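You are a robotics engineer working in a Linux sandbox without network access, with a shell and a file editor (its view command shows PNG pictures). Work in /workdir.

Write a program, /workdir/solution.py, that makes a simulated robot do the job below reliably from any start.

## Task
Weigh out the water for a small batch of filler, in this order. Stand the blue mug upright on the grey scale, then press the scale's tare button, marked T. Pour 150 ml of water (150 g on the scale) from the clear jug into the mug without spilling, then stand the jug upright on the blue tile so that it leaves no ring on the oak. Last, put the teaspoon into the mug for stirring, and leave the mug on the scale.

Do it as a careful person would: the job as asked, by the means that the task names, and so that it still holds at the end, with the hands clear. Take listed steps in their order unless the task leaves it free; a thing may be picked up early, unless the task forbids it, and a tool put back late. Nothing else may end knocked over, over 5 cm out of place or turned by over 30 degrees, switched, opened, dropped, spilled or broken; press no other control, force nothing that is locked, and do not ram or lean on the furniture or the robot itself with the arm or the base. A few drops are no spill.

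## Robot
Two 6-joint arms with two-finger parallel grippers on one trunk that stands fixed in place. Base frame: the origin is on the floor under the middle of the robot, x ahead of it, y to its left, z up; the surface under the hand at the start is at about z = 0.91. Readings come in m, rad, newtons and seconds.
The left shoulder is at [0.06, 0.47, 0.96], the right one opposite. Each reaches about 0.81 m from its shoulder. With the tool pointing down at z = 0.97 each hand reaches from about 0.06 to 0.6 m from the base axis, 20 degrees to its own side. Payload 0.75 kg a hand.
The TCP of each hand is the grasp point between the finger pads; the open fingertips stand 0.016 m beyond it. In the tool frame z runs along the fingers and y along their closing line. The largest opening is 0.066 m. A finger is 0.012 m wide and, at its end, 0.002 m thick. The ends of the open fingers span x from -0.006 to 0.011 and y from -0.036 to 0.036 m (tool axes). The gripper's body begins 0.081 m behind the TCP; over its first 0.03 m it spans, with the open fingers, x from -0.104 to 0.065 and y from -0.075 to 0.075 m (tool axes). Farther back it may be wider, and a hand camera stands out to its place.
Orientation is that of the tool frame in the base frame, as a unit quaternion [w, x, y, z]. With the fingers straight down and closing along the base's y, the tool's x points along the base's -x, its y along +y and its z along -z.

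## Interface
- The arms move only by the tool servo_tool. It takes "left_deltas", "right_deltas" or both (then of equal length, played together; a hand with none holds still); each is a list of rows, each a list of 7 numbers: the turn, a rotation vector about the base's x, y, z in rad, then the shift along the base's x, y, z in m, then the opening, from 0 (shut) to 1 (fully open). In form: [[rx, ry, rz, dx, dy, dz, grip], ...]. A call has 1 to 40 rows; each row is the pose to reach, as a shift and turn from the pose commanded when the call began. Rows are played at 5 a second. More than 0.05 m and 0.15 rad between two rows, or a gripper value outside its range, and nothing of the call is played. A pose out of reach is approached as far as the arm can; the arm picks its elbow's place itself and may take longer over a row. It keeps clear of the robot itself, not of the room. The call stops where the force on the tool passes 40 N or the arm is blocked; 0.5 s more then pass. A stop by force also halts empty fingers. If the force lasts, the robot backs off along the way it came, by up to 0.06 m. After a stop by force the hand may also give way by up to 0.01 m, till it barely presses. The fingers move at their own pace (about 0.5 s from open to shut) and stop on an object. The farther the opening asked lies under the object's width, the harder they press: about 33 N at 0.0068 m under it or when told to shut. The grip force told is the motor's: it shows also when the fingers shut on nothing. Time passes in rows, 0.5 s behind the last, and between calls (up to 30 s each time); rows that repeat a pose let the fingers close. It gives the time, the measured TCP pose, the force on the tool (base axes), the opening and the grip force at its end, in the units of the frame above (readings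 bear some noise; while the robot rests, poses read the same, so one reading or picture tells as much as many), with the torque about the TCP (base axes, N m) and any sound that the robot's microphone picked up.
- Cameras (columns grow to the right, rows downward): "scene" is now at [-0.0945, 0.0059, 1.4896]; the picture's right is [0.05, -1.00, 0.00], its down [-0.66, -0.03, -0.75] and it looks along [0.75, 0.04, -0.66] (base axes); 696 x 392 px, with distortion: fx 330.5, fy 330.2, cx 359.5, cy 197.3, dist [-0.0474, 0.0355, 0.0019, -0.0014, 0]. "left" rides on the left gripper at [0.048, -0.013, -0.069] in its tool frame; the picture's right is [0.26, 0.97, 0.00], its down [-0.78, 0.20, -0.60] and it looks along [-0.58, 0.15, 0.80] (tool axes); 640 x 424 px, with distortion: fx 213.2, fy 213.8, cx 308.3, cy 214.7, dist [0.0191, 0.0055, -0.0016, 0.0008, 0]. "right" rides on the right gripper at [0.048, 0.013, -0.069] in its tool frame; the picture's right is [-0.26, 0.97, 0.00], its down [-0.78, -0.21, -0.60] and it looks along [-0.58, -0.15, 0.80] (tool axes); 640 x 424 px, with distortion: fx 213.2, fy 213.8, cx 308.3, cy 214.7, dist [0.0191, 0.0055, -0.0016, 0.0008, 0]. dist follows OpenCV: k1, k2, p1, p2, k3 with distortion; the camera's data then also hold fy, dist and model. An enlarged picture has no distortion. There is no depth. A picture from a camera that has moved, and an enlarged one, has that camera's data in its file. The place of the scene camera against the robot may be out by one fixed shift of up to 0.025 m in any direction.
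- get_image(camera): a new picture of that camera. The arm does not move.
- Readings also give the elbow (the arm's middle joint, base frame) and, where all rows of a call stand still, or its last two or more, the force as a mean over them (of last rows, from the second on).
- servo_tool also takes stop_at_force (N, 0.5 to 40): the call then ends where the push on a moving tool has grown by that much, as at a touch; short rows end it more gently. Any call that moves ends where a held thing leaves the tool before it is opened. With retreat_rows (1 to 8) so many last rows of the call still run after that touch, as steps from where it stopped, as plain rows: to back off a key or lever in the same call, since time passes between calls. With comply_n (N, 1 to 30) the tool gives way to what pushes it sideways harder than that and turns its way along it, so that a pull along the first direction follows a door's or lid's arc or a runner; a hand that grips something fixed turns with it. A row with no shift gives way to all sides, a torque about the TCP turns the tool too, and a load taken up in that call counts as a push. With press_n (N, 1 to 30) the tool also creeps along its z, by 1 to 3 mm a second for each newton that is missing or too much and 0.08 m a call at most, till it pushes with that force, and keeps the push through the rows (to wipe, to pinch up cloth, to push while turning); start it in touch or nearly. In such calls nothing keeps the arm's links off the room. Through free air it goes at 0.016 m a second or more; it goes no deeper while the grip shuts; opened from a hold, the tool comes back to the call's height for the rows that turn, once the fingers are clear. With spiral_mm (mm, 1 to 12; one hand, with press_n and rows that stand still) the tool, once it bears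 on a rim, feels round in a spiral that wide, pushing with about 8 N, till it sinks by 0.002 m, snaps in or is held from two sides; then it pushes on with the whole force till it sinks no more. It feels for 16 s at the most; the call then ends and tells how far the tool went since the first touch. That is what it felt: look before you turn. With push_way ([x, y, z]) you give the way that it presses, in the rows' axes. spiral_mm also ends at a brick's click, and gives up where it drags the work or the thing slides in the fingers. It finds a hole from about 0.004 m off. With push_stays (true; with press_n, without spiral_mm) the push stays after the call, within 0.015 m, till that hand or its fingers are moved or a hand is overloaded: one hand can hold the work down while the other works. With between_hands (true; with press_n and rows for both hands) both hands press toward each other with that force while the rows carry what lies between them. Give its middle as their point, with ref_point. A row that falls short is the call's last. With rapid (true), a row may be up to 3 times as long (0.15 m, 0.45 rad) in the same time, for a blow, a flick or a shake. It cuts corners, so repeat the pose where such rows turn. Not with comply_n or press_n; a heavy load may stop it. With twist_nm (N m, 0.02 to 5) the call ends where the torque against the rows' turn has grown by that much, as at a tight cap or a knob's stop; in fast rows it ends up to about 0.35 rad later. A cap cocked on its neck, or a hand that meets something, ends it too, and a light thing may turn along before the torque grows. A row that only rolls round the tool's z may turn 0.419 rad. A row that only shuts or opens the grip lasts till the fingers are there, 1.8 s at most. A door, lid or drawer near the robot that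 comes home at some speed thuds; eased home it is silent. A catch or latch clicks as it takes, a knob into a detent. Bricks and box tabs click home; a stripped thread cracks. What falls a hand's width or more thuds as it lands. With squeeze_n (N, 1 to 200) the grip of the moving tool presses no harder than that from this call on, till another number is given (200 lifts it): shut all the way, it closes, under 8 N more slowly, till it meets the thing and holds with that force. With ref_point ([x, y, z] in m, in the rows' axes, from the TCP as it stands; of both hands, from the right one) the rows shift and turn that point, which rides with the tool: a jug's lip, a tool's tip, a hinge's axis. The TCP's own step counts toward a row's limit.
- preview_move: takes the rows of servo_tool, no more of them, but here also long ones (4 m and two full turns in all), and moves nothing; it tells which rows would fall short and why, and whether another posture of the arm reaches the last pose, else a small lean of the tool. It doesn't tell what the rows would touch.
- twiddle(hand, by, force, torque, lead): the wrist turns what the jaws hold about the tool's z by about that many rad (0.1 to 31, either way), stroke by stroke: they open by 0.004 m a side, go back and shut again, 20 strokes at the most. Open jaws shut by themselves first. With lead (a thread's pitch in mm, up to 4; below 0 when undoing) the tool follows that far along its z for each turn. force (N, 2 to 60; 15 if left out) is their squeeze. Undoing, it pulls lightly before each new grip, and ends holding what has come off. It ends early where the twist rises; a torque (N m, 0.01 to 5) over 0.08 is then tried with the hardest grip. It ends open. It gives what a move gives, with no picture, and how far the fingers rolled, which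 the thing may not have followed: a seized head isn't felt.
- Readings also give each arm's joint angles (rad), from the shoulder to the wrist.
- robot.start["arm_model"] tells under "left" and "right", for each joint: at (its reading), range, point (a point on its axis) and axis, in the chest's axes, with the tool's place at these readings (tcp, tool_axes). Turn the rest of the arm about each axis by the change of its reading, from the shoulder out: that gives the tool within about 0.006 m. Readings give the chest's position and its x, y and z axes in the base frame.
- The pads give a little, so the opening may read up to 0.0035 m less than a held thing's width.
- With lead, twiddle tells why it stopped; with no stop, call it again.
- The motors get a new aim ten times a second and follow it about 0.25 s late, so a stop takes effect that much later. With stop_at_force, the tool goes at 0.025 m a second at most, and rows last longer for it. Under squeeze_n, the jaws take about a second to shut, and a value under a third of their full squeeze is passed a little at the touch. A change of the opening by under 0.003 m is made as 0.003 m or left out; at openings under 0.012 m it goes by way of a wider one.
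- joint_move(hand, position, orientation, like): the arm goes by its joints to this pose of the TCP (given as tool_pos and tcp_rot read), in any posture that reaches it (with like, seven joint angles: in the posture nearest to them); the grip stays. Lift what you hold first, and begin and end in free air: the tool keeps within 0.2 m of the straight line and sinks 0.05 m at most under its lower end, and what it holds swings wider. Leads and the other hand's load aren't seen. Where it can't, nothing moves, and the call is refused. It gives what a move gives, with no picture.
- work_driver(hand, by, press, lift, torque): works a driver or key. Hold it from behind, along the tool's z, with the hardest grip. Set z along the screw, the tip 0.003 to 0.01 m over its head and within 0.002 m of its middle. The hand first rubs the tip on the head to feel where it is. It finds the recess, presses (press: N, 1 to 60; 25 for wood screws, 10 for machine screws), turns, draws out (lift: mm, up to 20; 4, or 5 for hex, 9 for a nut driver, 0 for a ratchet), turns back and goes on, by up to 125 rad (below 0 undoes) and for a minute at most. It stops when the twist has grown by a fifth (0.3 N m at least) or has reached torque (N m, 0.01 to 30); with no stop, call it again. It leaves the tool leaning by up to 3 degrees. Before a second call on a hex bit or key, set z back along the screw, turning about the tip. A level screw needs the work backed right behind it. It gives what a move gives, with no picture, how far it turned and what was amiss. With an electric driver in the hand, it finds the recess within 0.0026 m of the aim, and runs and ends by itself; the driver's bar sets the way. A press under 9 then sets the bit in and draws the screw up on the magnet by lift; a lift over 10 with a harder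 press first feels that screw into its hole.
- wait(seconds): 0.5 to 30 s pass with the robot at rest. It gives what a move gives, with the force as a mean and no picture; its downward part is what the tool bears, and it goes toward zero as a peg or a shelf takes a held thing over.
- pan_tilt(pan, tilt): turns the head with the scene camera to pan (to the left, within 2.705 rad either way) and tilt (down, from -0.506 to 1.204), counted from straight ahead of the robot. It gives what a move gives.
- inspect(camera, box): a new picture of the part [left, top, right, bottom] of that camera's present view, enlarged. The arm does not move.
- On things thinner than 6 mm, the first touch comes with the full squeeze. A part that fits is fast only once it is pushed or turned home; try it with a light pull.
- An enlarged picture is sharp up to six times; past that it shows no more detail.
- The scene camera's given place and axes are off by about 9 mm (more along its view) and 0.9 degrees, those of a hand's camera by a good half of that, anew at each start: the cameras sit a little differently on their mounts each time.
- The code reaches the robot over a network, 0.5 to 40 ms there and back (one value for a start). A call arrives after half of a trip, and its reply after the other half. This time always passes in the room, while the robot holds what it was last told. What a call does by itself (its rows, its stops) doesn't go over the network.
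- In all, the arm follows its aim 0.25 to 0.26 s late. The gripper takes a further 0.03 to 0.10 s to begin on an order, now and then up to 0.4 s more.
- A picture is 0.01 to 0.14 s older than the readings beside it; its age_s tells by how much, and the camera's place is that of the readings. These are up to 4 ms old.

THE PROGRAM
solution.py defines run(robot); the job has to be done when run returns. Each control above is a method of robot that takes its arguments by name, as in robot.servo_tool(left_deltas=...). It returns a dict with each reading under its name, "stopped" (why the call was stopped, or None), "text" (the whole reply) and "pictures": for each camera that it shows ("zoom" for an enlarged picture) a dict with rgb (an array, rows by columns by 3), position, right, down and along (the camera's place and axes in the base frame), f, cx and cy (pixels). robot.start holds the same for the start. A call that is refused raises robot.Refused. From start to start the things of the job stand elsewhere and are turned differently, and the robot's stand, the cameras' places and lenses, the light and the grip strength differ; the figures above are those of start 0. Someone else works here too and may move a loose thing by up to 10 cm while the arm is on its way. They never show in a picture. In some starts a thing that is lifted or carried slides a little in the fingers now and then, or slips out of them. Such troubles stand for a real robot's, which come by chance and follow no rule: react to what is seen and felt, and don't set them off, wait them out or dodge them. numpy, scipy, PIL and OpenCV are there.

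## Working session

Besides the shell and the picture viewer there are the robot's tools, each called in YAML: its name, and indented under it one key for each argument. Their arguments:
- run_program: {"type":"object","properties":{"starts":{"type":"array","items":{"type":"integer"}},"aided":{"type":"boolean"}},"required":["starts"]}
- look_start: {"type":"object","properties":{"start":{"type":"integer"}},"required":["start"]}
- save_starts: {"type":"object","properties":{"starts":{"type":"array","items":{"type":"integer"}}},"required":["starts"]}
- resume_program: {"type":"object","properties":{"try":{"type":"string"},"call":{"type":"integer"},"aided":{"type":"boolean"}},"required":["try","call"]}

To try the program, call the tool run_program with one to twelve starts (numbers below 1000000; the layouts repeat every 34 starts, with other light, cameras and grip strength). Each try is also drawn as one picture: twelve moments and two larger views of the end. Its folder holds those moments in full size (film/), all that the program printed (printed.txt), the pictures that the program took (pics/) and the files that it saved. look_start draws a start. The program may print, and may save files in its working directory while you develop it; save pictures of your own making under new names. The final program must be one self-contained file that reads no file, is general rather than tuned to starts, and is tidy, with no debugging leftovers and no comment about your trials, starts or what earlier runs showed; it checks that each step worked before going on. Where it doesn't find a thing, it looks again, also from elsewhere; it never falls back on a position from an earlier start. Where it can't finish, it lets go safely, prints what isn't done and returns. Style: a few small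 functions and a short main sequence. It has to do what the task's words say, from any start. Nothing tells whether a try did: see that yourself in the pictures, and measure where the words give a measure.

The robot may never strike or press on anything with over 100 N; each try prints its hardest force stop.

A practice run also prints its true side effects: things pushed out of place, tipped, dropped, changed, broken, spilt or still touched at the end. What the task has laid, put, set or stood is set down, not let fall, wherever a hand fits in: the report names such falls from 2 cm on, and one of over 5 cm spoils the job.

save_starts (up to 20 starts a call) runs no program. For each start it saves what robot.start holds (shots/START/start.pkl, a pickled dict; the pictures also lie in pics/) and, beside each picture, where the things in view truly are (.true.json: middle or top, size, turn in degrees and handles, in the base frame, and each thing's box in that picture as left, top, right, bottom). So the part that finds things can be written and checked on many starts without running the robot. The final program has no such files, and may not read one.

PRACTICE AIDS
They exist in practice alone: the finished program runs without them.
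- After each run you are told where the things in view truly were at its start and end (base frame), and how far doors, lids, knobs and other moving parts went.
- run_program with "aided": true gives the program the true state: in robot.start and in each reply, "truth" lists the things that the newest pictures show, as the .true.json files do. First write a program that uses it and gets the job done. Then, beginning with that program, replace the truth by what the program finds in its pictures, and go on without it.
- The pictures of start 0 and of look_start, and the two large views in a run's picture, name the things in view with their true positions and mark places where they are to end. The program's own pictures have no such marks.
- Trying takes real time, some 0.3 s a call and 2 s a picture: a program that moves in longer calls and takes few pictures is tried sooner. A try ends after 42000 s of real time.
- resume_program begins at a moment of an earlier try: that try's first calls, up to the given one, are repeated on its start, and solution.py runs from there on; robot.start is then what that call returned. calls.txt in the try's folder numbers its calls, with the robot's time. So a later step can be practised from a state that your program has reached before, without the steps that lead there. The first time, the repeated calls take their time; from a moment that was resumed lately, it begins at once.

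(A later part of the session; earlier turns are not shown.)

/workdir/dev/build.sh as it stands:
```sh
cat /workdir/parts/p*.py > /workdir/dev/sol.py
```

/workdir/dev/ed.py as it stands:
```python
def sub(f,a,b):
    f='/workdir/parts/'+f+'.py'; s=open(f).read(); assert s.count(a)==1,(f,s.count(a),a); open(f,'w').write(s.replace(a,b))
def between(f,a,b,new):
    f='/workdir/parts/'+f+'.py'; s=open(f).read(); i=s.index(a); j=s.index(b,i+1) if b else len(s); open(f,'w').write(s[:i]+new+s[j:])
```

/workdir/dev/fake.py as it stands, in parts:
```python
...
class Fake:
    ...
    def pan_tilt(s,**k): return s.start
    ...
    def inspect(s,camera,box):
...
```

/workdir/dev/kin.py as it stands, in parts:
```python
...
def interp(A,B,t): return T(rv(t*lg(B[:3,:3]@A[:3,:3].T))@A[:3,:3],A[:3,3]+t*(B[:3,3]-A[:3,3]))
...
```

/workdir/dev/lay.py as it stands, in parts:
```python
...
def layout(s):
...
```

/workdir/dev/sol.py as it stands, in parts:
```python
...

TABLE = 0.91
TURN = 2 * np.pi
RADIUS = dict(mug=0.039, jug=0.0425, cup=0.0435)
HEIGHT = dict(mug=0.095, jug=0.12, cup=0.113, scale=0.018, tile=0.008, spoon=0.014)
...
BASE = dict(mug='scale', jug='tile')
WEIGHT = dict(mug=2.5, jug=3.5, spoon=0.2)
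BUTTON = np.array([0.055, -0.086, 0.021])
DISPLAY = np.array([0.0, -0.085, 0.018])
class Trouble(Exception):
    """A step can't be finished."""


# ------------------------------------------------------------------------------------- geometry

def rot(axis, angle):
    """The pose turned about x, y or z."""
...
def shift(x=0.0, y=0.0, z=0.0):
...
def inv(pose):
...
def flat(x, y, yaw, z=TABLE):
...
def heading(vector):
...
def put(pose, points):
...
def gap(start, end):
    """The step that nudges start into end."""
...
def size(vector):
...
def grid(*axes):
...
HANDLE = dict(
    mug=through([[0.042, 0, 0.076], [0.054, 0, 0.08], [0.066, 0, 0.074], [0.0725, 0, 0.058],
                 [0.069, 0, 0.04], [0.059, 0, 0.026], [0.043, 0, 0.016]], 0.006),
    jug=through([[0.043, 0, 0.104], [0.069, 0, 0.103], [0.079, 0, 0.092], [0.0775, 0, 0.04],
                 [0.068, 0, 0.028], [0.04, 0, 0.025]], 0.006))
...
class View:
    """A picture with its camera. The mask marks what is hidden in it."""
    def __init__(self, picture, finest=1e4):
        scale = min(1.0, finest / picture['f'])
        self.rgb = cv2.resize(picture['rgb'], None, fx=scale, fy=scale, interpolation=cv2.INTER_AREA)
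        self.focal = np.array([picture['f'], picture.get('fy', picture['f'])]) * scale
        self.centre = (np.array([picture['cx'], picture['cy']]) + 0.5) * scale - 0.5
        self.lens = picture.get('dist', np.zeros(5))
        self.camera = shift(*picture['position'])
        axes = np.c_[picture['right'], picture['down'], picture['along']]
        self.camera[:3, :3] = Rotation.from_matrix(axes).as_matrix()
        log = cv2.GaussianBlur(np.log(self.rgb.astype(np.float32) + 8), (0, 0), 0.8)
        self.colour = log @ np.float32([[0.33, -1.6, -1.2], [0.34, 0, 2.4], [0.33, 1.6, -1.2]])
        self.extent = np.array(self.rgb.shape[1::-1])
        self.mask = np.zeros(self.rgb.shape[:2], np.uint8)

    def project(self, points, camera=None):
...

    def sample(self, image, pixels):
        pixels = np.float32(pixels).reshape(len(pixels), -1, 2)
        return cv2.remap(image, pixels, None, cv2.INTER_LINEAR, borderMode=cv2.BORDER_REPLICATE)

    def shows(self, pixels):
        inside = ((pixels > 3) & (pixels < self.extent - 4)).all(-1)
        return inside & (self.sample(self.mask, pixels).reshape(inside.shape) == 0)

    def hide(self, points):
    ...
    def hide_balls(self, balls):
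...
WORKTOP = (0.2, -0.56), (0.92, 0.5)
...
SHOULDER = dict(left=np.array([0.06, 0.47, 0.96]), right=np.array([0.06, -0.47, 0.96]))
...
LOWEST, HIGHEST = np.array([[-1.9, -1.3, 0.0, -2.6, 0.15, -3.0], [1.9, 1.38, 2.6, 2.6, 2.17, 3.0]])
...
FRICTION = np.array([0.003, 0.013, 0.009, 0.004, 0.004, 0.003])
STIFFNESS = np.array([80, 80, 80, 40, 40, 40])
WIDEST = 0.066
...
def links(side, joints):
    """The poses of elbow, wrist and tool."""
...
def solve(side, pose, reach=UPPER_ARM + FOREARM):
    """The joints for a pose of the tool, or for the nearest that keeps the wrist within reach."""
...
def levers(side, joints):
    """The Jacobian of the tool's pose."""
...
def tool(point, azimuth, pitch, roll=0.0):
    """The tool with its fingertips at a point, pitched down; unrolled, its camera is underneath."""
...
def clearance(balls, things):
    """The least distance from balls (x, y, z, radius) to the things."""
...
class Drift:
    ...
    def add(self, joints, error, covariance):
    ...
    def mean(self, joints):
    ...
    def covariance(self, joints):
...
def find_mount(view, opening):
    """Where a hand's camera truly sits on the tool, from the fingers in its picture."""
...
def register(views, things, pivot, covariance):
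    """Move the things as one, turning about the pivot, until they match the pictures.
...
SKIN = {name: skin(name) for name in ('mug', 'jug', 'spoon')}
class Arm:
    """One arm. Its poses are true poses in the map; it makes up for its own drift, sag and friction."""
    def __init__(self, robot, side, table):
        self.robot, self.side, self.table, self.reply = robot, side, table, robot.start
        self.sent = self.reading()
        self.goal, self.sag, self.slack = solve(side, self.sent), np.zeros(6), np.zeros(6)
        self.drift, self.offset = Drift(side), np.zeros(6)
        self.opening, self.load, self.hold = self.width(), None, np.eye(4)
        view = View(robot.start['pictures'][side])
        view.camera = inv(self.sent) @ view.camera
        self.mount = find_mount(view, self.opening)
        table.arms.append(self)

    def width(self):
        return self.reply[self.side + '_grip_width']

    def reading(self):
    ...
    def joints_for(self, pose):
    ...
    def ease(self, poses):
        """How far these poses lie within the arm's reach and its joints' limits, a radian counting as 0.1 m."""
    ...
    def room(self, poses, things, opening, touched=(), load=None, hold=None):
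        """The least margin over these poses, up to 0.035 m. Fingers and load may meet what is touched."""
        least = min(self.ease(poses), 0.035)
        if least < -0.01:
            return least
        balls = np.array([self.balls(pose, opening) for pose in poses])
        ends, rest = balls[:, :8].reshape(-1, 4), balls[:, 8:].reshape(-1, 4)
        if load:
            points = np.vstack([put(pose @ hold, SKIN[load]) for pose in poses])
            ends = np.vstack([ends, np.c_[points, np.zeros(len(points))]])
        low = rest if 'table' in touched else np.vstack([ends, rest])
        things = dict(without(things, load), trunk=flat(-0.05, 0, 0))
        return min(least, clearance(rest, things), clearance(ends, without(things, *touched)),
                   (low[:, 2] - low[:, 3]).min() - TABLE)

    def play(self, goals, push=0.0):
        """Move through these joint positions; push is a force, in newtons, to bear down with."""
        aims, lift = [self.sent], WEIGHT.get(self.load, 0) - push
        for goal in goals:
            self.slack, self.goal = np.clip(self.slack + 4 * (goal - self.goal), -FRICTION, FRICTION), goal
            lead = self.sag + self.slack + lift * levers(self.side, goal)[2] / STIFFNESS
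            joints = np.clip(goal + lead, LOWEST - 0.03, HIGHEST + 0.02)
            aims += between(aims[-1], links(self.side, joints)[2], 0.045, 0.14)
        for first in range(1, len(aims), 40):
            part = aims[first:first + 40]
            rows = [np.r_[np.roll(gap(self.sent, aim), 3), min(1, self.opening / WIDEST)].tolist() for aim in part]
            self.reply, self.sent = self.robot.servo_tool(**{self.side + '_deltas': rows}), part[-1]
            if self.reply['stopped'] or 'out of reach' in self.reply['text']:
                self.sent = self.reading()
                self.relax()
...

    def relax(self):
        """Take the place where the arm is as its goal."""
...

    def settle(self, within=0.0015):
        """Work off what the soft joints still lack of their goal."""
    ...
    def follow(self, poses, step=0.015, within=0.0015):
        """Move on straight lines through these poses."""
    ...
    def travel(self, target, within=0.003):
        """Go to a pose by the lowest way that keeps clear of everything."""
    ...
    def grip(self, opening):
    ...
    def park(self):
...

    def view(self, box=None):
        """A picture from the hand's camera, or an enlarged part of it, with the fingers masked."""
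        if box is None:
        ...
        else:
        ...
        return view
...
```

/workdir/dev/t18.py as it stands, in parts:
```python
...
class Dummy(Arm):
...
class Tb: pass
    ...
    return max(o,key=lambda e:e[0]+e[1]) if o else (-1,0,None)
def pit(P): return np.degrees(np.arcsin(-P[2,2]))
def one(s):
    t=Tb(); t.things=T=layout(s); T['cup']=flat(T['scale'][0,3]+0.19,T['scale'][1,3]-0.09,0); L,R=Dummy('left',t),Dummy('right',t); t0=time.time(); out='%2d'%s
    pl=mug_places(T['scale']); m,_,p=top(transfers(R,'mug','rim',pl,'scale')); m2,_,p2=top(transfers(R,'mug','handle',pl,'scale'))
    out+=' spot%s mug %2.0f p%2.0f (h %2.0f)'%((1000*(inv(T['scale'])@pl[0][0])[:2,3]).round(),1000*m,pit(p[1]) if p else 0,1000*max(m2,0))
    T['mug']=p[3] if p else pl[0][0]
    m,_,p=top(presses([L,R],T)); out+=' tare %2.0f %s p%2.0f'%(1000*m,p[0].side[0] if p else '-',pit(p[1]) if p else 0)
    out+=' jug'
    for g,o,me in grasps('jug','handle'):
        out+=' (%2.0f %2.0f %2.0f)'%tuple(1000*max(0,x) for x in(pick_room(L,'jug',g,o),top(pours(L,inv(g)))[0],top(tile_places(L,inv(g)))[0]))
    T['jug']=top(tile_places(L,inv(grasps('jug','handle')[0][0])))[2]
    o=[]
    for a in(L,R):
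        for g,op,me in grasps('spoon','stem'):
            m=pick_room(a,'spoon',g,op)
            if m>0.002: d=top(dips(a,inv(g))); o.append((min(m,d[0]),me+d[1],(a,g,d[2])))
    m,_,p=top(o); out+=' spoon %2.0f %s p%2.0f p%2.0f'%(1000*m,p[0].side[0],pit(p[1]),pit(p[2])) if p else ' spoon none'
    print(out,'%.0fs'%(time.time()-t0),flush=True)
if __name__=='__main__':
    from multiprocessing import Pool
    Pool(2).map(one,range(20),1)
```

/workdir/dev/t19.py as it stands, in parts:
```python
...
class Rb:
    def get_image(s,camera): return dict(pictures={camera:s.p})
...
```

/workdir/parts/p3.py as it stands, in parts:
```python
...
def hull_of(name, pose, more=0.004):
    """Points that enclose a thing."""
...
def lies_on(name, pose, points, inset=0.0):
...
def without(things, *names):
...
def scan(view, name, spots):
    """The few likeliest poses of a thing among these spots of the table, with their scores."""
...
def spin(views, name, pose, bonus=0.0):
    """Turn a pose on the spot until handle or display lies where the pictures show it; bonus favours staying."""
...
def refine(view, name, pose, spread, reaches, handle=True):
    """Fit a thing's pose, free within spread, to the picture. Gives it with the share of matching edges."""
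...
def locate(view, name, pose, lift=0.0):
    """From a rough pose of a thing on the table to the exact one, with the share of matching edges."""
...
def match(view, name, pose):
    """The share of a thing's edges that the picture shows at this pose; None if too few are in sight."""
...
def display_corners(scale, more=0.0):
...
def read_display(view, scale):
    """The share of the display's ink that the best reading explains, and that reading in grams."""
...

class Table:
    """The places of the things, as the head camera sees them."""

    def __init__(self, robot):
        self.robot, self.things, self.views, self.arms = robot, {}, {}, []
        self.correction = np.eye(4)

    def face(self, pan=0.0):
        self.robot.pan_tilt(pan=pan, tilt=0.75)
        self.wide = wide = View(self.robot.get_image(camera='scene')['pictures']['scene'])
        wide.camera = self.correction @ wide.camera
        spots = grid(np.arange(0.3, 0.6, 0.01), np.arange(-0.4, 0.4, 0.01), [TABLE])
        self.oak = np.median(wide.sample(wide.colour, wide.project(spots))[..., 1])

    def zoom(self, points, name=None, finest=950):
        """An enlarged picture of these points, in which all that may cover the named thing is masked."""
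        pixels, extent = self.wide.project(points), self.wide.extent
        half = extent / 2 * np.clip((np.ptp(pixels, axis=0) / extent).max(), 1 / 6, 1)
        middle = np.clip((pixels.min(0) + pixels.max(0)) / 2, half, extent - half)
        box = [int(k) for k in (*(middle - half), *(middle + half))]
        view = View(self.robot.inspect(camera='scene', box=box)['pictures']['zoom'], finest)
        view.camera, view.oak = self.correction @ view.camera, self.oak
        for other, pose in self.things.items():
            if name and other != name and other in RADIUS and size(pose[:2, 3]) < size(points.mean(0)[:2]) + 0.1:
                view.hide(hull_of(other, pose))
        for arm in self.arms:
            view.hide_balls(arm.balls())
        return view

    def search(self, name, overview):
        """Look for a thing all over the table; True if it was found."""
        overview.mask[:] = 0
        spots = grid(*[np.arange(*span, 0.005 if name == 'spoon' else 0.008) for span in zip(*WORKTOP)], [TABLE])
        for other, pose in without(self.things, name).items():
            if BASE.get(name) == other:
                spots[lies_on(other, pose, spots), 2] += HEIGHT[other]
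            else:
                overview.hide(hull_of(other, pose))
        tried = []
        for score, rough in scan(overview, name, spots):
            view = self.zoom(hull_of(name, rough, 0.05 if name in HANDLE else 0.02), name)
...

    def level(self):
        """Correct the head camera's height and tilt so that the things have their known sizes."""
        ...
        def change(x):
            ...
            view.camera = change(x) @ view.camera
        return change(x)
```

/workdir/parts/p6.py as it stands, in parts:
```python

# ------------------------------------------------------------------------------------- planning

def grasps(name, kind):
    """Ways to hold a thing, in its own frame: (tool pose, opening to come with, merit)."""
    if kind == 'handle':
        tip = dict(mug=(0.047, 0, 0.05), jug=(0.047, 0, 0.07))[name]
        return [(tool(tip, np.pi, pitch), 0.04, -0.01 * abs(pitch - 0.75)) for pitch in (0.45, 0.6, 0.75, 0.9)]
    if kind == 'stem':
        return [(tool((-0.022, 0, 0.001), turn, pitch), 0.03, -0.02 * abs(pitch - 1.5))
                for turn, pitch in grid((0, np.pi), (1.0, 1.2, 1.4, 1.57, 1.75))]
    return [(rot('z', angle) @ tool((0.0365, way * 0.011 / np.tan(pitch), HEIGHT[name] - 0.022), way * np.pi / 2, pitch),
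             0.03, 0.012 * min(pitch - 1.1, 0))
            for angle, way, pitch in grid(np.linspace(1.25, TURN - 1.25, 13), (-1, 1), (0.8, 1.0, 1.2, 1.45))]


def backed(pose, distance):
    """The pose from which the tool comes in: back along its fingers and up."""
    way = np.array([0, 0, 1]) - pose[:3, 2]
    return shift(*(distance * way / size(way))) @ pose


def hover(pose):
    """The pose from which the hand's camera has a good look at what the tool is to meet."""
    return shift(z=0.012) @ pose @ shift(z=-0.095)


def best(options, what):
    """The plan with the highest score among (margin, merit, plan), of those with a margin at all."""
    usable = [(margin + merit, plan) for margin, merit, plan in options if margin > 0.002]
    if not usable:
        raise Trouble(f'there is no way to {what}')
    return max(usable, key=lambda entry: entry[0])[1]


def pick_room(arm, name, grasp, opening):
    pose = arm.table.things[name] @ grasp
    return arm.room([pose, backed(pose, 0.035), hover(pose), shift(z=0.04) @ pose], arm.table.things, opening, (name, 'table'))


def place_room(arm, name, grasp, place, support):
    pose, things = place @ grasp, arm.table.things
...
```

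```bash
cd /workdir; python3 - <<'EOF'
import sys; sys.path.insert(0,'dev')
from ed import *
sub('p1',"TABLE = 0.91\n","TARGET = 150\nTABLE = 0.91\n")
sub('p1',"WEIGHT = dict(mug=2.5, jug=3.5, spoon=0.2)","WEIGHT = dict(mug=2.9, jug=3.5, spoon=0.2)")
sub('p2','''    def sample(self''','''    def box_round(self, points):
        pixels = self.project(points)
        half = self.extent / 2 * np.clip((np.ptp(pixels, axis=0) / self.extent).max(), 1 / 6, 1)
        middle = np.clip((pixels.min(0) + pixels.max(0)) / 2, half, self.extent - half)
        return [int(k) for k in (*(middle - half), *(middle + half))]

    def sample(self''')
between('p3','class Table:','    def level(','''class Table:
    """The places of the things, as the head camera sees them, and the state of the work."""

    def __init__(self, robot):
        self.robot, self.things, self.views, self.arms = robot, {}, {}, []
        self.correction, self.wide, self.wet, self.grams = np.eye(4), None, False, 0

    def face(self):
        self.robot.pan_tilt(pan=0.0, tilt=0.75)
        self.wide = View(self.robot.get_image(camera='scene')['pictures']['scene'])
        self.wide.camera = self.correction @ self.wide.camera
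        self.wide.find_oak()

    def zoom(self, points, name=None, finest=950):
        """An enlarged picture of these points, in which all that may cover the named thing is masked."""
        view = View(self.robot.inspect(camera='scene', box=self.wide.box_round(points))['pictures']['zoom'], finest)
        view.camera, view.oak = self.correction @ view.camera, self.wide.oak
        for other, pose in without(self.things, name).items():
            if name and other in RADIUS and size(pose[:2, 3]) < size(points.mean(0)[:2]) + 0.1:
                view.hide(hull_of(other, pose))
        for arm in self.arms:
            view.hide_balls(arm.balls())
            if name and arm.load not in (None, name):
                view.hide(hull_of(arm.load, arm.pose() @ arm.hold))
        return view

    def search(self, name, eye):
        """Look for a thing all over the table, with the head or a hand as the eye; True if it was found."""
        overview = eye.zoom(grid(*zip(*WORKTOP), [TABLE, TABLE + 0.1]), name)
        spots = grid(*[np.arange(*span, 0.005 if name == 'spoon' else 0.008) for span in zip(*WORKTOP)], [TABLE])
        spots = spots[overview.shows(overview.project(spots + [0, 0, HEIGHT[name] / 2]))]
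        for other, pose in without(self.things, name).items():
            if BASE.get(name) == other:
                spots[lies_on(other, pose, spots), 2] += HEIGHT[other]
            elif BASE.get(other) != name:
                overview.hide(hull_of(other, pose))
        found = []
        for score, rough in scan(overview, name, spots):
            view = eye.zoom(hull_of(name, rough, 0.05 if name in HANDLE else 0.02), name)
            pose, share = locate(view, name, rough, 0 if self.views else 0.03)
            if share > (0.6 if name == 'cup' else 0.36):
                found.append((score + share, pose, view))
        if found:
            _, self.things[name], view = max(found, key=lambda entry: entry[0])
            if eye is self:
                self.views.setdefault(name, view)
        return bool(found)

    def update(self, name):
        """Find a thing again near where it was; True if it is there."""
        pose = self.things[name]
        view = self.zoom(hull_of(name, pose, 0.05 if name in HANDLE else 0.02), name)
        if match(view, name, pose) is None:
            return True
        pose, share = refine(view, name, pose, [0.004, 0.004, 0, 0, 0, 0.04], [5, 3, 2, 2])
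        if share < 0.45:
            pose, share = max((pose, share), locate(view, name, pose), key=lambda entry: entry[1])
        if share > 0.36:
            self.things[name] = pose
        return share > 0.36

''')
sub('p2','''    def shows(self''','''    def find_oak(self):
        """Note how blue the bare table looks."""
        pixels = self.project(grid(np.arange(0.3, 0.7, 0.01), np.arange(-0.4, 0.4, 0.01), [TABLE]))
        seen = self.sample(self.colour, pixels)[self.shows(pixels), 0, 1]
        self.oak = np.median(seen) if len(seen) else 0.0

    def shows(self''')
sub('p2',"        self.mask = np.zeros(self.rgb.shape[:2], np.uint8)\n","        self.mask, self.oak = np.zeros(self.rgb.shape[:2], np.uint8), 0.0\n")
sub('p3',"        return change(x)\n","")
sub('p5','''        view = View(robot.start['pictures'][side])
        view.camera = inv(self.sent) @ view.camera
        self.mount = find_mount(view, self.opening)
''','''        self.home, self.wide = None, View(robot.start['pictures'][side])
        self.wide.camera = inv(self.sent) @ self.wide.camera
        self.mount = find_mount(self.wide, self.opening)
''')
between('p5','    def play(self','    def relax(','''    def play(self, goals, push=0.0, stops=2):
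        """Move through these joint positions, bearing down with push newtons.

        Friction alone can trip the force limit, so the move is taken up again after so many stops.
        """
        aims, lift = [self.sent], WEIGHT.get(self.load, 0) - push
        for goal in goals:
            self.slack, self.goal = np.clip(self.slack + 4 * (goal - self.goal), -FRICTION, FRICTION), goal
            lead = self.sag + self.slack + lift * levers(self.side, goal)[2] / STIFFNESS
            joints = np.clip(goal + lead, LOWEST - 0.03, HIGHEST + 0.02)
            aims += between(aims[-1], links(self.side, joints)[2], 0.045, 0.14)
        for first in range(1, len(aims), 40):
            part = aims[first:first + 40]
            rows = [np.r_[np.roll(gap(self.sent, aim), 3), min(1, self.opening / WIDEST)].tolist() for aim in part]
            self.reply, self.sent = self.robot.servo_tool(**{self.side + '_deltas': rows}), part[-1]
            stopped = self.reply['stopped'] or ('out of reach' if 'out of reach' in self.reply['text'] else '')
            if stopped:
                self.sent = self.reading()
                self.relax()
            if self.load and (self.width() < 0.001 or 'left the' in stopped):
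                name, self.load = self.load, None
                raise Trouble(f'the {name} has slipped out of the {self.side} hand')
            if 'force' in stopped and stops:
                return self.play(goals[size(np.array(goals) - self.goal).argmin():], push, stops - 1)
            if stopped:
                raise Stopped(f'the {self.side} arm was {stopped}')

    def descend(self, pose, push=0.0):
        """Come down from just above a pose until the hand or its load bears."""
        self.follow([shift(z=0.014) @ pose], 0.006)
        try:
            for height in np.arange(0.006, -0.02, -0.004):
                before = self.reading()[2, 3]
                self.play([self.joints_for(shift(z=height) @ pose)], stops=int(height > 0))
                if height < 0 and before - self.reading()[2, 3] < 0.0012:
                    break
            if push:
                self.play([self.goal], push, 0)
        except Stopped:
            if self.pose()[2, 3] > pose[2, 3] + 0.01:
                raise

''')
sub('p1','''    """A step can't be finished."""
''','''    """A step can't be finished."""


class Stopped(Trouble):
    """The robot has cut a move short."""
''')
between('p5','    def view(self','','''    def view(self, box=None, finest=1e4):
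        """A picture from the hand's camera, or an enlarged part of it, with the fingers and the other arm masked."""
        if box is None:
            view = View(self.robot.get_image(camera=self.side)['pictures'][self.side])
        else:
            view = View(self.robot.inspect(camera=self.side, box=box)['pictures']['zoom'], finest)
        view.camera = self.mount
        for side, stretch in product((-1, 1), (((0, 0.005), (0.03, 0.017)), ((0.03, 0.017), (0.05, 0.04), (0.075, 0.05)))):
            view.hide([[0.0025 + across * (0.007 + flare * back), side * (self.width() / 2 + out), 0.018 - back]
                       for back, thick in stretch for out, flare in ((-0.002, 0.25), (thick, 0.05)) for across in (-1, 1)])
        view.camera = self.pose() @ self.mount
        view.hide_balls(self.other().balls())
        return view

    def zoom(self, points, name=None, finest=450):
        self.wide.camera = self.pose() @ self.mount
        view = self.view(self.wide.box_round(points), finest)
        view.oak = self.wide.oak
        return view

    def look(self):
        """Find the hand's true pose from what its camera sees of the map. Gives the picture."""
        view, joints = self.view(), solve(self.side, self.reading())
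        bare = view.mask.copy()
        if self.load:
            view.hide(hull_of(self.load, self.pose() @ self.hold, 0.006))
        motion, spread, matches = register([view], self.table.things, self.pose()[:3, 3], self.drift.covariance(joints))
        if matches >= 50:
            error = gap(self.reading(), inv(motion) @ self.pose())
            self.drift.add(joints, error, 16 * spread + np.diag([0.0008] * 3 + [0.003] * 3) ** 2)
            self.offset = self.drift.mean(joints) * [1, 1, 1, 0, 0, 0]
        view.camera, view.mask, self.wide = self.pose() @ self.mount, bare, view
        view.find_oak()
        return view

    def track(self):
        """Find how the load truly sits in the hand, from its camera and the head's. True if it is there."""
        own = self.look()
        guess = self.pose() @ self.hold
        head, pivot = self.table.zoom(hull_of(self.load, guess, 0.04)), put(guess, [0.03, 0, 0.7 * HEIGHT[self.load]])
        ray = (pivot - head.camera[:3, 3]) / size(pivot - head.camera[:3, 3])
        spread = block_diag(0.004 ** 2 * (np.eye(3) - 0.7 * np.outer(ray, ray)), 0.045 ** 2 * np.eye(3))
        motion, _, matches = register([head, own], {self.load: guess}, pivot, spread)
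        if matches >= 25:
            self.hold = inv(self.pose()) @ motion @ guess
        return matches >= 25
''')
sub('p5','''    def width(self):''','''    def other(self):
        return next(arm for arm in self.table.arms if arm is not self)

    def width(self):''')
sub('p5',"        return min(least, clearance(rest, things), clearance(ends, without(things, *touched)),",
"        return min(least, clearance(rest, things), clearance(ends, without(things, *touched)),")
open('parts/p6.py','w').write('''

# ------------------------------------------------------------------------------------- planning
# An option is a triple of margin (m of room and reach to spare), merit and plan.

def best(options, what):
    """The plan with the highest score among those that have a margin at all."""
    margin, _, plan = top(options)
    if margin < 0:
        raise Trouble(f'there is no way to {what}')
    return plan


def top(options):
    return max((entry for entry in options if entry[0] > 0.002), key=lambda entry: entry[0] + entry[1], default=(-1, 0, None))


def grasps(name, kind):
    """Ways to hold a thing, in its own frame: (tool pose, opening to come with, merit)."""
    if kind == 'handle':
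        tip = dict(mug=(0.047, 0, 0.05), jug=(0.047, 0, 0.07))[name]
        return [(tool(tip, np.pi, pitch), 0.04, -0.01 * abs(pitch - 0.75)) for pitch in (0.45, 0.6, 0.75, 0.9)]
    if kind == 'stem':
        return [(tool((-0.03, 0, 0.001), turn, pitch), 0.03, -0.02 * abs(pitch - 1.5))
                for turn, pitch in grid((0, np.pi), (1.0, 1.2, 1.4, 1.57, 1.75))]
    return [(rot('z', angle) @ tool((0.0365, way * 0.011 / np.tan(pitch), HEIGHT[name] - 0.022), way * np.pi / 2, pitch),
             0.03, 0.012 * min(pitch - 1.1, 0))
            for angle, way, pitch in grid(np.linspace(1.25, TURN - 1.25, 13), (-1, 1), (0.8, 1.0, 1.2, 1.45))]


def backed(pose, distance):
    """The pose from which the tool comes in: back along its fingers and up."""
    way = np.array([0, 0, 1]) - pose[:3, 2]
    return shift(*(distance * way / size(way))) @ pose


def hover(pose):
    """The pose from which the hand's camera has a good look at what the tool is to meet."""
    return shift(z=0.012) @ pose @ shift(z=-0.095)


def outward(arm, pose):
    return heading(pose[:3, 3] - SHOULDER[arm.side])


def pick_room(arm, name, place, grasp, opening):
    pose, things = place @ grasp, {**arm.table.things, name: place}
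    return arm.room([pose, backed(pose, 0.035), hover(pose), shift(z=0.04) @ pose], things, opening, (name, 'table'))


def grips(arms, name, kinds, uses):
    """Options to take a thing so that each use, which gives options for an arm and a hold, has room too."""
    for arm, kind in product(arms, kinds):
        for grasp, opening, merit in grasps(name, kind):
            margin = pick_room(arm, name, arm.table.things[name], grasp, opening)
            for use in uses if margin > 0.002 else ():
                later, worth, _ = top(use(arm, inv(grasp)))
                margin, merit = min(margin, later), merit + worth
            yield margin, merit, (arm, grasp, opening)


def placings(arm, name, hold, places, support):
    """Options to stand a vessel at one of these places, each a pair of pose and merit."""
    things = arm.table.things
    start = arm.pose() if arm.load else things[name] @ inv(hold)
    for place, merit in places:
        pose = place @ inv(hold)
        sweep = abs(gap(start, pose)[5])
        if sweep < 2.6 and arm.ease([pose]) > 0.002:
            way = [start] + between(start, shift(z=0.03) @ pose, 0.2, 0.5)
            if np.abs(np.diff([solve(arm.side, pose) for pose in way], axis=0)).max() < 1.5:
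                margin = arm.room([pose, shift(z=0.035) @ pose], things, 0.03, (support, 'table'), name, hold)
                yield min(margin, arm.ease(way[1:])), merit - 0.002 * sweep, place


def scale_places(arm, hold):
    """Options to stand the mug on the scale: near its middle, in reach of both arms, the handle off the controls."""
    scale = arm.table.things['scale']

    def cost(spot):
        left, right = (size((put(scale, spot) - SHOULDER[side])[:2]) for side in ('left', 'right'))
        return size(spot[:2] - [0, 0.012]) + 3 * max(left - 0.74, 0) + 3 * max(right - 0.67, 0)

    def merit(place):
        return 0.2 * min(size(put(place, [0.07, 0, 0]) - np.array([BUTTON, DISPLAY])).min() - 0.1, 0)

    spot = min(grid(np.arange(-4, 5) * 0.008, np.arange(-1, 8) * 0.007, [HEIGHT['scale']]), key=cost)
    places = [shift(*spot) @ rot('z', yaw) for yaw in np.arange(0, TURN, TURN / 24)]
    return placings(arm, 'mug', hold, [(scale @ place, merit(place)) for place in places], 'scale')


def tile_places(arm, hold):
    """Options to stand the jug on the tile."""
    tile = arm.table.things['tile']
    places = [(flat(*put(tile, [along, 0, 0])[:2], outward(arm, tile) + np.pi + swing, TABLE + HEIGHT['tile']),
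               -0.3 * abs(along) - 0.005 * abs(swing)) for along, swing in grid(np.arange(-2, 3) * 0.012, np.arange(-5, 6) * 0.2)]
    return placings(arm, 'jug', hold, places, 'tile')


def handy_places(arm, name):
    """Places, with merits, at or beside a vessel's own, where its handle is easy to take."""
    pose, places = arm.table.things[name], []
    grasp, opening, _ = grasps(name, 'handle')[0]
    for x, y, swing in grid(*[(-0.025, 0, 0.025)] * 2, np.arange(-5, 6) * 0.25):
        place = flat(pose[0, 3] + x, pose[1, 3] + y, outward(arm, pose) + np.pi + swing, pose[2, 3])
        room = pick_room(arm, name, place, grasp, opening)
        places.append((place, max(room, -0.02) - 0.035 - 0.004 * abs(swing) - 0.1 * np.hypot(x, y)))
    return sorted(places, key=lambda entry: -entry[1])[:14]


def presses(arms, things):
    """Options to press the tare button with the lowest corner of the shut fingers."""
    button = things['scale'] @ shift(*BUTTON)
    for arm, swing, pitch, roll in product(arms, np.arange(-4, 5) * 0.3, np.arange(0.65, 1.6, 0.13), (0, -0.7, 0.7)):
        pose = tool(button[:3, 3], outward(arm, button) + swing, pitch, roll)
        pose = pose @ shift(*(np.tanh(4 * pose[2, :2]) * [0.004, 0.002]))
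        margin = arm.room([pose, backed(pose, 0.05)], things, 0, ('scale', 'table'))
        yield margin, 0.012 * pitch - 0.003 * abs(roll), (arm, pose)


def pouring(mug, way, lip, tilt):
    """The jug's pose, tilted toward the heading way over the part of its rim at the angle lip from its handle."""
    back = np.interp(tilt, [0, 0.6, 0.85], [0.062, 0.017, 0.01])
    steep = max(tilt, 0.6)
    over = (0.016 + (RADIUS['mug'] - min(back, 0.017)) * np.cos(steep)) / np.sin(steep)
    return (flat(*mug[:2, 3], way, mug[2, 3] + HEIGHT['mug'] + over) @ shift(-back) @ rot('y', tilt)
            @ shift(-0.039, 0, -HEIGHT['jug']) @ rot('z', -lip))


def pour_poses(mug, way, lip, hold):
    return [pouring(mug, way, lip, tilt) @ inv(hold) for tilt in (0, 0.3, 0.6, 0.85, 1.1, 1.4)]


def pours(arm, hold):
    """Options (way, lip) to pour from the jug."""
    things = arm.table.things
    for swing, lip in grid(np.arange(-6, 7) * 0.2, (-2.1, -1.85, -1.57, -1.3, 1.3, 1.57, 1.85, 2.1)):
        way = outward(arm, things['mug']) + swing + np.pi + lip
        poses = pour_poses(things['mug'], way, lip, hold)
        if arm.ease(poses) > 0.002 and np.abs(np.diff([solve(arm.side, pose) for pose in poses], axis=0)).max() < 1.0:
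            jug = np.vstack([put(pose @ hold, SKIN['jug']) for pose in poses])
            near = clearance(np.c_[jug, np.zeros(len(jug))], dict(mug=things['mug']))
            margin = arm.room(poses, things, 0.01, ('mug',), 'jug', hold)
            yield margin if near > 0.009 else -1, -0.01 * abs(abs(lip) - 1.57) - 0.003 * abs(swing), (way, lip)


def dips(arm, hold):
    """Options to hold the spoon upright in the mug, its bowl just over the bottom."""
    things = arm.table.things
    mug = things['mug']
    for swing, lean in grid(np.arange(-4, 5) * 0.25, (-0.24, -0.12, 0, 0.12, 0.24)):
        spoon = (flat(*mug[:2, 3], outward(arm, mug) + swing, mug[2, 3] + 0.055) @ rot('y', np.pi / 2 + lean)
                 @ rot('x', np.pi) @ shift(-0.03, 0, -0.008))
        pose = spoon @ inv(hold)
        poses = [pose, shift(z=0.05) @ pose, shift(z=0.11) @ pose, backed(pose, 0.05)]
        fingers = clearance(arm.balls(pose, 0.02)[:8], dict(mug=mug))
        margin = min(arm.room(poses, things, 0.02, ('mug', 'scale'), 'spoon', hold), fingers + 0.01)
        yield margin, -0.003 * abs(swing) - 0.01 * abs(lean), pose


def apart(balls, others):
    return (size(balls[:, None, :3] - others[:, :3]) - balls[:, 3:] - others[:, 3]).min()


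def sight_lines(scale, eye):
    points = np.linspace(display_corners(scale), eye, 40).reshape(-1, 3)
    return np.c_[points, np.zeros(len(points))]


def lookouts(arm, busy):
    """Options to watch the scale's display with a free hand, clear of the balls that the other one sweeps."""
    things = arm.table.things
    display, head = things['scale'] @ shift(*DISPLAY), sight_lines(things['scale'], arm.table.wide.camera[:3, 3])
    for swing, pitch, distance in grid(np.arange(-4, 5) * 0.3, (0.6, 0.8, 1.0, 1.2), (0.17, 0.22, 0.28)):
        pose = tool(display[:3, 3], outward(arm, display) + swing, pitch) @ shift(z=-distance)
        lines, balls = sight_lines(things['scale'], (pose @ arm.mount)[:3, 3]), arm.balls(pose, WIDEST)
        sight = min(clearance(lines, without(things, 'scale')), apart(lines, busy), 0.02)
        margin = min(arm.room([pose], things, WIDEST), apart(balls, busy) - 0.02)
        yield margin, 2 * sight + min(apart(balls, head), 0) - 0.003 * abs(swing) - 0.01 * abs(pitch - 0.9), pose


def swept(arm, poses):
    """Balls round an arm and the jug in its hand, over these poses of the tool."""
    jug = [np.c_[put(pose @ arm.hold, grid([0], [0], (0.02, 0.06, 0.1))), np.full(3, 0.047)] for pose in poses]
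    return np.vstack(jug + [arm.balls(pose, 0.01) for pose in poses])
''')
open('parts/p7.py','w').write('''

# ------------------------------------------------------------------------------------- handling

def look_round(arm):
    """Bring a free hand to two views of the table and yield at each."""
    side = np.sign(SHOULDER[arm.side][1])
    ahead = outward(arm, arm.table.things.get('scale', flat(0.55, 0, 0)))
    arm.opening = WIDEST
    for swing in (0.0, 0.5 * side):
        arm.travel(tool(put(flat(*SHOULDER[arm.side][:2], ahead - swing / 2), [0.42, 0, 0.225]), ahead + swing, 1.15), 0.02)
        yield arm.look()


def find(table, name):
    """Bring a thing's place up to date: near the last one, else anywhere, else with the hands' cameras."""
    if name in table.things and table.update(name) or table.search(name, table):
        return
    for arm in table.arms:
        if not arm.load:
            found = any(table.search(name, arm) for _ in look_round(arm))
            arm.park()
            if found:
                return
    raise Trouble(f'the {name} was not found')


def confirm(arm, name):
    """With the hand close to a thing, make sure that it is still where the map has it."""
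    pose = arm.table.things[name]
    views = [arm.table.zoom(hull_of(name, pose, 0.045), name), arm.look()]
    shares = [match(view, name, pose) for view in views]
    shares = [share for share in shares[:1] + shares if share is not None]
    if shares and np.mean(shares) < 0.3:
        raise Trouble(f'the {name} is no longer where it was')
    return views


def take(arm, name, grasp, opening):
    """Close in on a thing, grip it and lift it."""
    things, pose = arm.table.things, arm.table.things[name] @ grasp
    arm.opening = opening
    arm.travel(hover(pose))
    views = confirm(arm, name)
    if name in HANDLE:
        turned = spin(views, name, things[name], 0.04)
        if abs(gap(things[name], turned)[5]) > 0.25:
            things[name] = turned
            raise Trouble(f'the handle of the {name} points elsewhere')
    arm.follow([backed(pose, 0.035)], 0.01)
    confirm(arm, name)
    if name == 'spoon':
        arm.descend(pose)
        arm.relax()
    else:
        arm.follow([pose], 0.01)
    confirm(arm, name)
    arm.grip(0)
    if not 0.001 < arm.width() < 0.018:
        arm.grip(opening)
        raise Trouble(f'the {arm.side} hand has missed the {name}')
    arm.home = things.pop(name)
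    arm.load, arm.hold = name, inv(arm.pose()) @ arm.home
    arm.follow([shift(z=0.03) @ arm.pose(arm.goal)], 0.008, 0.003)
    arm.track()


def release(arm, opening):
    arm.load = None
    arm.relax()
    arm.grip(opening)
    arm.follow([backed(arm.pose(), 0.075)], 0.01, 0.03)


def set_down(arm, place, support=None, within=1.0):
    """Stand the load at a place, setting it again until it is that near, and let go."""
    table, name = arm.table, arm.load
    arm.travel(shift(z=0.028) @ place @ inv(arm.hold))
    if support:
        confirm(arm, support)
    arm.track()
    for _ in range(4):
        arm.descend(place @ inv(arm.hold))
        if within >= 1:
            break
        seen, share = refine(table.zoom(hull_of(name, place, 0.04)), name, place, [0.006, 0.006, 0, 0, 0, 0.05], [7, 4, 3, 2, 2])
        if share < 0.35 or size((seen - place)[:2, 3]) < within:
            break
        arm.hold = inv(arm.pose()) @ seen
        arm.follow([shift(z=0.012) @ arm.pose()], 0.006, 0.02)
    table.things[name] = place
    release(arm, 0.036)


def turn_handle(table, name):
    """Lift a vessel by its rim and set it down again with its handle toward the nearer arm."""
    arm = min(table.arms, key=lambda arm: size(table.things[name][:3, 3] - SHOULDER[arm.side]))
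    places = handy_places(arm, name)

    def turnings(arm, hold):
        return placings(arm, name, hold, places, 'table')

    plan = top(grips([arm], name, ['rim'], [turnings]))[2]
    if plan:
        take(arm, name, *plan[1:])
        set_down(arm, best(turnings(arm, arm.hold), f'turn the {name}'))
        arm.park()
        find(table, name)


def fetch(table, name, kinds, uses):
    """Get a thing into a hand, held in one of these ways so that it can be put to these uses. Gives the arm."""
    for arm in table.arms:
        if arm.load == name:
            return arm
    find(table, name)
    options = list(grips(table.arms, name, kinds, uses))
    if name in HANDLE and top(options)[0] < 0.012:
        turn_handle(table, name)
        options = grips(table.arms, name, kinds, uses)
    arm, grasp, opening = best(options, f'take the {name}')
    take(arm, name, grasp, opening)
    return arm


def post_lookout(arm, busy):
    arm.opening = WIDEST
    arm.travel(best(lookouts(arm, busy), 'watch the scale'), 0.02)
    arm.look()


def read_scale(table, eyes):
    """The grams on the display, or None if none of the eyes can read it. The eye that can is put first."""
    scale = table.things['scale']
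    for eye in list(eyes):
        share, grams = read_display(eye.zoom(display_corners(scale, 0.012), finest=2500), scale)
        if share > 0.78:
            eyes.sort(key=lambda other: other is not eye)
            return grams
    return None


def weigh(table):
    """Read the scale while both hands are free and parked."""
    grams = read_scale(table, [table])
    for arm in table.arms[::-1]:
        if grams is None:
            post_lookout(arm, arm.other().balls())
            grams = read_scale(table, [arm])
            arm.park()
    if grams is None:
        raise Trouble("the scale can't be read")
    return grams


def trickle(arm, pose_at, tilt, eyes):
    """Tilt the jug on until the scale is about to show the target, then stop the flow. Gives the steepest tilt."""
    table, rate = arm.table, 0.0
    try:
        while table.grams + rate < TARGET - 0.5:
            lack = TARGET - table.grams - 2.2 * rate
            tilt += np.radians(np.clip(lack / 22, 0.15, 1.4) if lack > 0 else 0)
            if tilt > 1.6:
                raise Trouble('the jug has run dry')
            before = arm.reply['time']
            arm.play([arm.joints_for(pose_at(tilt))])
            if table.grams == 0:
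                arm.settle(0.005)
            grams = read_scale(table, eyes)
            if grams is None:
                raise Trouble("the scale can't be read")
            rate, table.grams = max(grams - table.grams, 0) / (arm.reply['time'] - before), grams
    finally:
        if arm.load:
            arm.play([arm.joints_for(pose_at(tilt - back)) for back in (0.11, 0.2)])
    return tilt


# ---------------------------------------------------------------------------------------- steps

def survey(table):
    """find the things"""
    for arm in table.arms:
        arm.park()
    table.face()
    for name in ('scale', 'mug', 'jug', 'tile'):
        find(table, name)
        if name in ('scale', 'tile') and table.views:
            table.level()
    table.search('cup', table)
    table.search('spoon', table)
    for arm in table.arms:
        list(look_round(arm))
        arm.park()


def stand_mug(table):
    """stand the mug on the scale"""
    find(table, 'scale')
    if not stands_on(table, 'mug'):
        arm = fetch(table, 'mug', ['rim', 'handle'], [scale_places])
        set_down(arm, best(scale_places(arm, arm.hold), 'reach the scale'), 'scale')
        arm.park()
    if not stands_on(table, 'mug'):
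        raise Trouble('the mug is not on the scale')


def stands_on(table, name):
    find(table, name)
    return lies_on(BASE[name], table.things[BASE[name]], table.things[name][:3, 3], 0.029)


def tare(table):
    """tare the scale"""
    stand_mug(table)
    for push in (2.5, 5, 9):
        arm, pose = best(presses(table.arms, table.things), 'press the tare button')
        arm.opening = 0
        arm.travel(backed(pose, 0.05))
        confirm(arm, 'scale')
        arm.follow([shift(z=0.014) @ pose])
        confirm(arm, 'scale')
        arm.descend(pose, push)
        arm.follow([shift(z=0.02) @ pose, backed(pose, 0.07)], within=0.03)
        arm.park()
        if weigh(table) == 0:
            return
    raise Trouble('the scale does not show zero')


def pour(table):
    """pour the water"""
    find(table, 'mug')
    arm = fetch(table, 'jug', ['handle'], [pours, tile_places])
    find(table, 'mug')
    way, lip = best(pours(arm, arm.hold), 'pour')
    eyes, tilt, steepest = [table, arm.other()], 0.0, 0.6

    def pose_at(tilt):
        return pouring(table.things['mug'], way, lip, tilt) @ inv(arm.hold)

    post_lookout(arm.other(), swept(arm, pour_poses(table.things['mug'], way, lip, arm.hold) + [arm.pose()]))
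    arm.travel(pose_at(0))
    confirm(arm, 'mug')
    arm.track()
    try:
        arm.follow([pose_at(tilt) for tilt in (0.2, 0.4, 0.55)], 0.012)
        for _ in range(4):
            grams = read_scale(table, eyes)
            if grams is None:
                raise Trouble("the scale can't be read")
            table.grams, table.wet = grams, True
            if grams >= TARGET - 3:
                break
            arm.track()
            arm.follow([pose_at(max(steepest - 0.1, 0.6))], 0.012, 0.003)
            steepest = trickle(arm, pose_at, max(steepest - 0.06, 0.6), eyes)
            table.robot.wait(seconds=1.5)
    finally:
        if arm.load:
            tilt = np.arccos(min((arm.pose() @ arm.hold)[2, 2], 1))
            arm.follow([pose_at(tilt * k) for k in (0.8, 0.6, 0.4, 0.2, 0)], within=0.01)
    arm.other().park()
    if table.grams < TARGET - 5:
        raise Trouble(f'the mug holds only {table.grams} g')


def stand_jug(table):
    """stand the jug on the tile"""
    find(table, 'tile')
    if 'jug' not in table.things or not stands_on(table, 'jug'):
        arm = fetch(table, 'jug', ['handle'], [tile_places])
        set_down(arm, best(tile_places(arm, arm.hold), 'reach the tile'), 'tile', 0.0025)
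        arm.park()
    if not stands_on(table, 'jug'):
        raise Trouble('the jug is not on the tile')


def add_spoon(table):
    """put the teaspoon into the mug"""
    if weigh(table) > table.grams + 6:
        return
    find(table, 'mug')
    arm = fetch(table, 'spoon', ['stem'], [dips])
    pose = best(dips(arm, arm.hold), 'reach into the mug')
    spoon = pose @ arm.hold
    arm.travel(shift(z=0.11) @ pose)
    confirm(arm, 'mug')
    arm.track()
    arm.follow([shift(z=0.11) @ spoon @ inv(arm.hold)], 0.01, 0.003)
    arm.follow([spoon @ inv(arm.hold)], 0.008, 0.005)
    release(arm, 0.024)
    arm.park()
    if weigh(table) <= table.grams + 6:
        raise Trouble('the spoon is not in the mug')


def recover(table):
    """Put back what is held, but for a wet jug, clear the hands away and map the table anew."""
    for arm in table.arms:
        if arm.load and not (arm.load == 'jug' and table.wet):
            set_down(arm, arm.home)
        elif not arm.load and arm.pose()[2, 3] < TABLE + 0.2:
            arm.opening = max(arm.opening, 0.03)
            release(arm, arm.opening)
        if not arm.load:
            arm.park()
    for name in list(table.things):
        if not table.update(name):
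            table.search(name, table)


def attempt(step, table):
    """Try a step a few times; True once it is done."""
    for again in range(5):
        try:
            if again:
                recover(table)
            step(table)
            return True
        except (Trouble, table.robot.Refused) as trouble:
            print(f'Trying to {step.__doc__}: {trouble}.')
    return False


def run(robot):
    table = Table(robot)
    for side in ('left', 'right'):
        Arm(robot, side, table)
    steps = [survey, stand_mug, tare, pour, stand_jug, add_spoon]
    while steps and attempt(steps[0], table):
        del steps[0]
    if steps:
        if table.wet and stand_jug in steps[1:]:
            attempt(stand_jug, table)
        table.wet = False
        attempt(recover, table)
        print('Not done:', '; '.join(step.__doc__ for step in steps))
    else:
        print(f'Done, with {table.grams} g of water in the mug.')
''')
EOF
sh dev/build.sh; cd dev; python3 - <<'EOF'
s=open('t18.py').read()
i=s.index('def top'); j=s.index("if __name__")
s=s[:i]+'''def pit(P): return np.degrees(np.arcsin(-P[2,2]))
def one(s):
    t=Tb(); t.things=T=layout(s); T['cup']=flat(T['scale'][0,3]+0.19,T['scale'][1,3]-0.09,0); t.arms=A=L,R=Dummy('left',t),Dummy('right',t); t0=time.time(); out='%2d'%s
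    t.wide=Tb(); t.wide.camera=shift(-.09,0,1.49)
    for a in A: a.mount=shift(.048,0,-.069)
    def fetch(name,kinds,uses):
        nonlocal out
        m,_,p=top(grips(A,name,kinds,uses)); out+=' | %s %2.0f'%(name,1000*max(m,0))
        if m<0.012 and name in HANDLE:
            arm=min(A,key=lambda a:size(T[name][:3,3]-SHOULDER[a.side])); pl=handy_places(arm,name); u=lambda a,h:placings(a,name,h,pl,'table')
            m,_,q=top(grips([arm],name,['rim'],[u])); out+=' turn %2.0f'%(1000*max(m,0))
            if q: out+=' p%2.0f'%pit(q[1]); T[name]=top(u(arm,inv(q[1])))[2]; m,_,p=top(grips(A,name,kinds,uses)); out+=' -> %2.0f'%(1000*max(m,0))
        if p: out+=' %s p%2.0f%s'%(p[0].side[0],pit(p[1]),'h' if p[2]==0.04 else '')
        return p[0],inv(p[1])
    try:
        a,h=fetch('mug',['rim','handle'],[scale_places]); T['mug']=top(scale_places(a,h))[2]
        m,_,p=top(presses(A,T)); out+=' | tare %2.0f %s p%2.0f'%(1000*m,p[0].side[0],pit(p[1]))
        a,h=fetch('jug',['handle'],[pours,tile_places]); way,lip=top(pours(a,h))[2]; a.hold=h; pl=top(tile_places(a,h))[2]; start=T.pop('jug')@inv(h)
        m,me,_=top(lookouts(R,swept(a,pour_poses(T['mug'],way,lip,h)+[start]))); out+=' lip %.1f look %2.0f %2.0f'%(lip,1000*m,1000*me); T['jug']=pl
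        a,h=fetch('spoon',['stem'],[dips]); out+=' p%2.0f'%pit(top(dips(a,h))[2])
    except TypeError: out+=' FAIL'
    print(out,'%.0fs'%(time.time()-t0),flush=True)
'''+s[j:]
open('t18.py','w').write(s)
EOF
python3 t18.py | sort -n
```

```text
 0 | mug 35 r p43h | tare 18 l p45 | jug 24 l p43h lip -1.6 look 35 35 | spoon 14 r p80 p 4 2s
 1 | mug  0 turn  0 FAIL 0s
 2 | mug 20 l p46 | tare 35 l p89 | jug 34 l p43h lip -1.6 look -1000  0 | spoon 24 l p80 p17 2s
 3 | mug 33 r p52h | tare 35 r p60 | jug  6 turn 35 p69 -> 34 l p43h lip 1.6 look 35 39 | spoon 24 r p80 p17 4s
 4 | mug  0 turn 35 p57 -> 35 r p43h | tare 17 r p37 | jug 13 l p43h lip 1.6 look 35 39 | spoon 18 l p80 p 3 2s
 5 | mug 35 r p52h | tare 35 r p60 | jug  0 turn 32 p57 -> 34 l p43h lip 1.6 look 35 39 | spoon 22 r p80 p10 2s
 6 | mug 24 r p46 | tare 35 l p60 | jug  0 turn 35 p69 -> 34 l p52h lip -1.6 look  6 25 | spoon 24 l p80 p17 4s
 7 | mug 25 r p46 | tare 35 r p67 | jug 34 l p43h lip -1.6 look 35 36 | spoon 26 r p69 p21 2s
 8 | mug  0 turn 35 p69 -> 34 r p43h | tare 15 r p60 | jug  0 turn 35 p69 -> 34 l p34h lip 1.6 look 35 39 | spoon 20 r p80 p10 3s
 9 | mug  0 turn 23 p46 -> 34 r p43h | tare 35 l p82 | jug 34 l p43h lip 1.6 look 13 37 | spoon 21 l p90 p14 2s
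10 | mug 33 r p52h | tare 35 r p67 | jug 34 l p43h lip 1.6 look 35 39 | spoon 18 l p90 p 7 2s
11 | mug 35 r p43h | tare 35 l p45 | jug 25 l p52h lip 1.6 look 30  5 | spoon 17 r p80 p17 2s
12 | mug 35 r p52h | tare 35 l p60 | jug 31 l p34h lip 1.6 look  2 10 | spoon 10 r p80 p17 2s
13 | mug 33 r p57 | tare 35 r p52 | jug  0 turn 32 p57 -> 34 l p34h lip -1.6 look 35 38 | spoon 24 r p80 p17 2s
14 | mug 35 r p52h | tare 35 r p52 | jug 34 l p52h lip 1.6 look 35 39 | spoon 16 l p57 p26 2s
15 | mug 35 r p69 | tare 35 r p60 | jug  0 turn 35 p83 -> 34 l p43h lip -1.6 look 35 39 | spoon 24 r p80 p17 4s
16 | mug 28 r p46 | tare 35 r p74 | jug 34 l p43h lip -1.6 look 35 36 | spoon 24 r p80 p17 2s
17 | mug 23 r p46 | tare 35 r p67 | jug  2 turn 35 p69 -> 26 l p26h lip -1.6 look 35  7 | spoon 24 r p80 p17 2s
18 | mug 30 r p26h | tare 22 r p37 | jug 34 l p43h lip 1.6 look 35 39 | spoon 14 l p80 p 4 2s
19 | mug 35 r p57 | tare 33 r p82 | jug  0 turn 35 p69 -> 32 l p26h lip 1.3 look 35 39 | spoon 24 r p80 p17 3s
```

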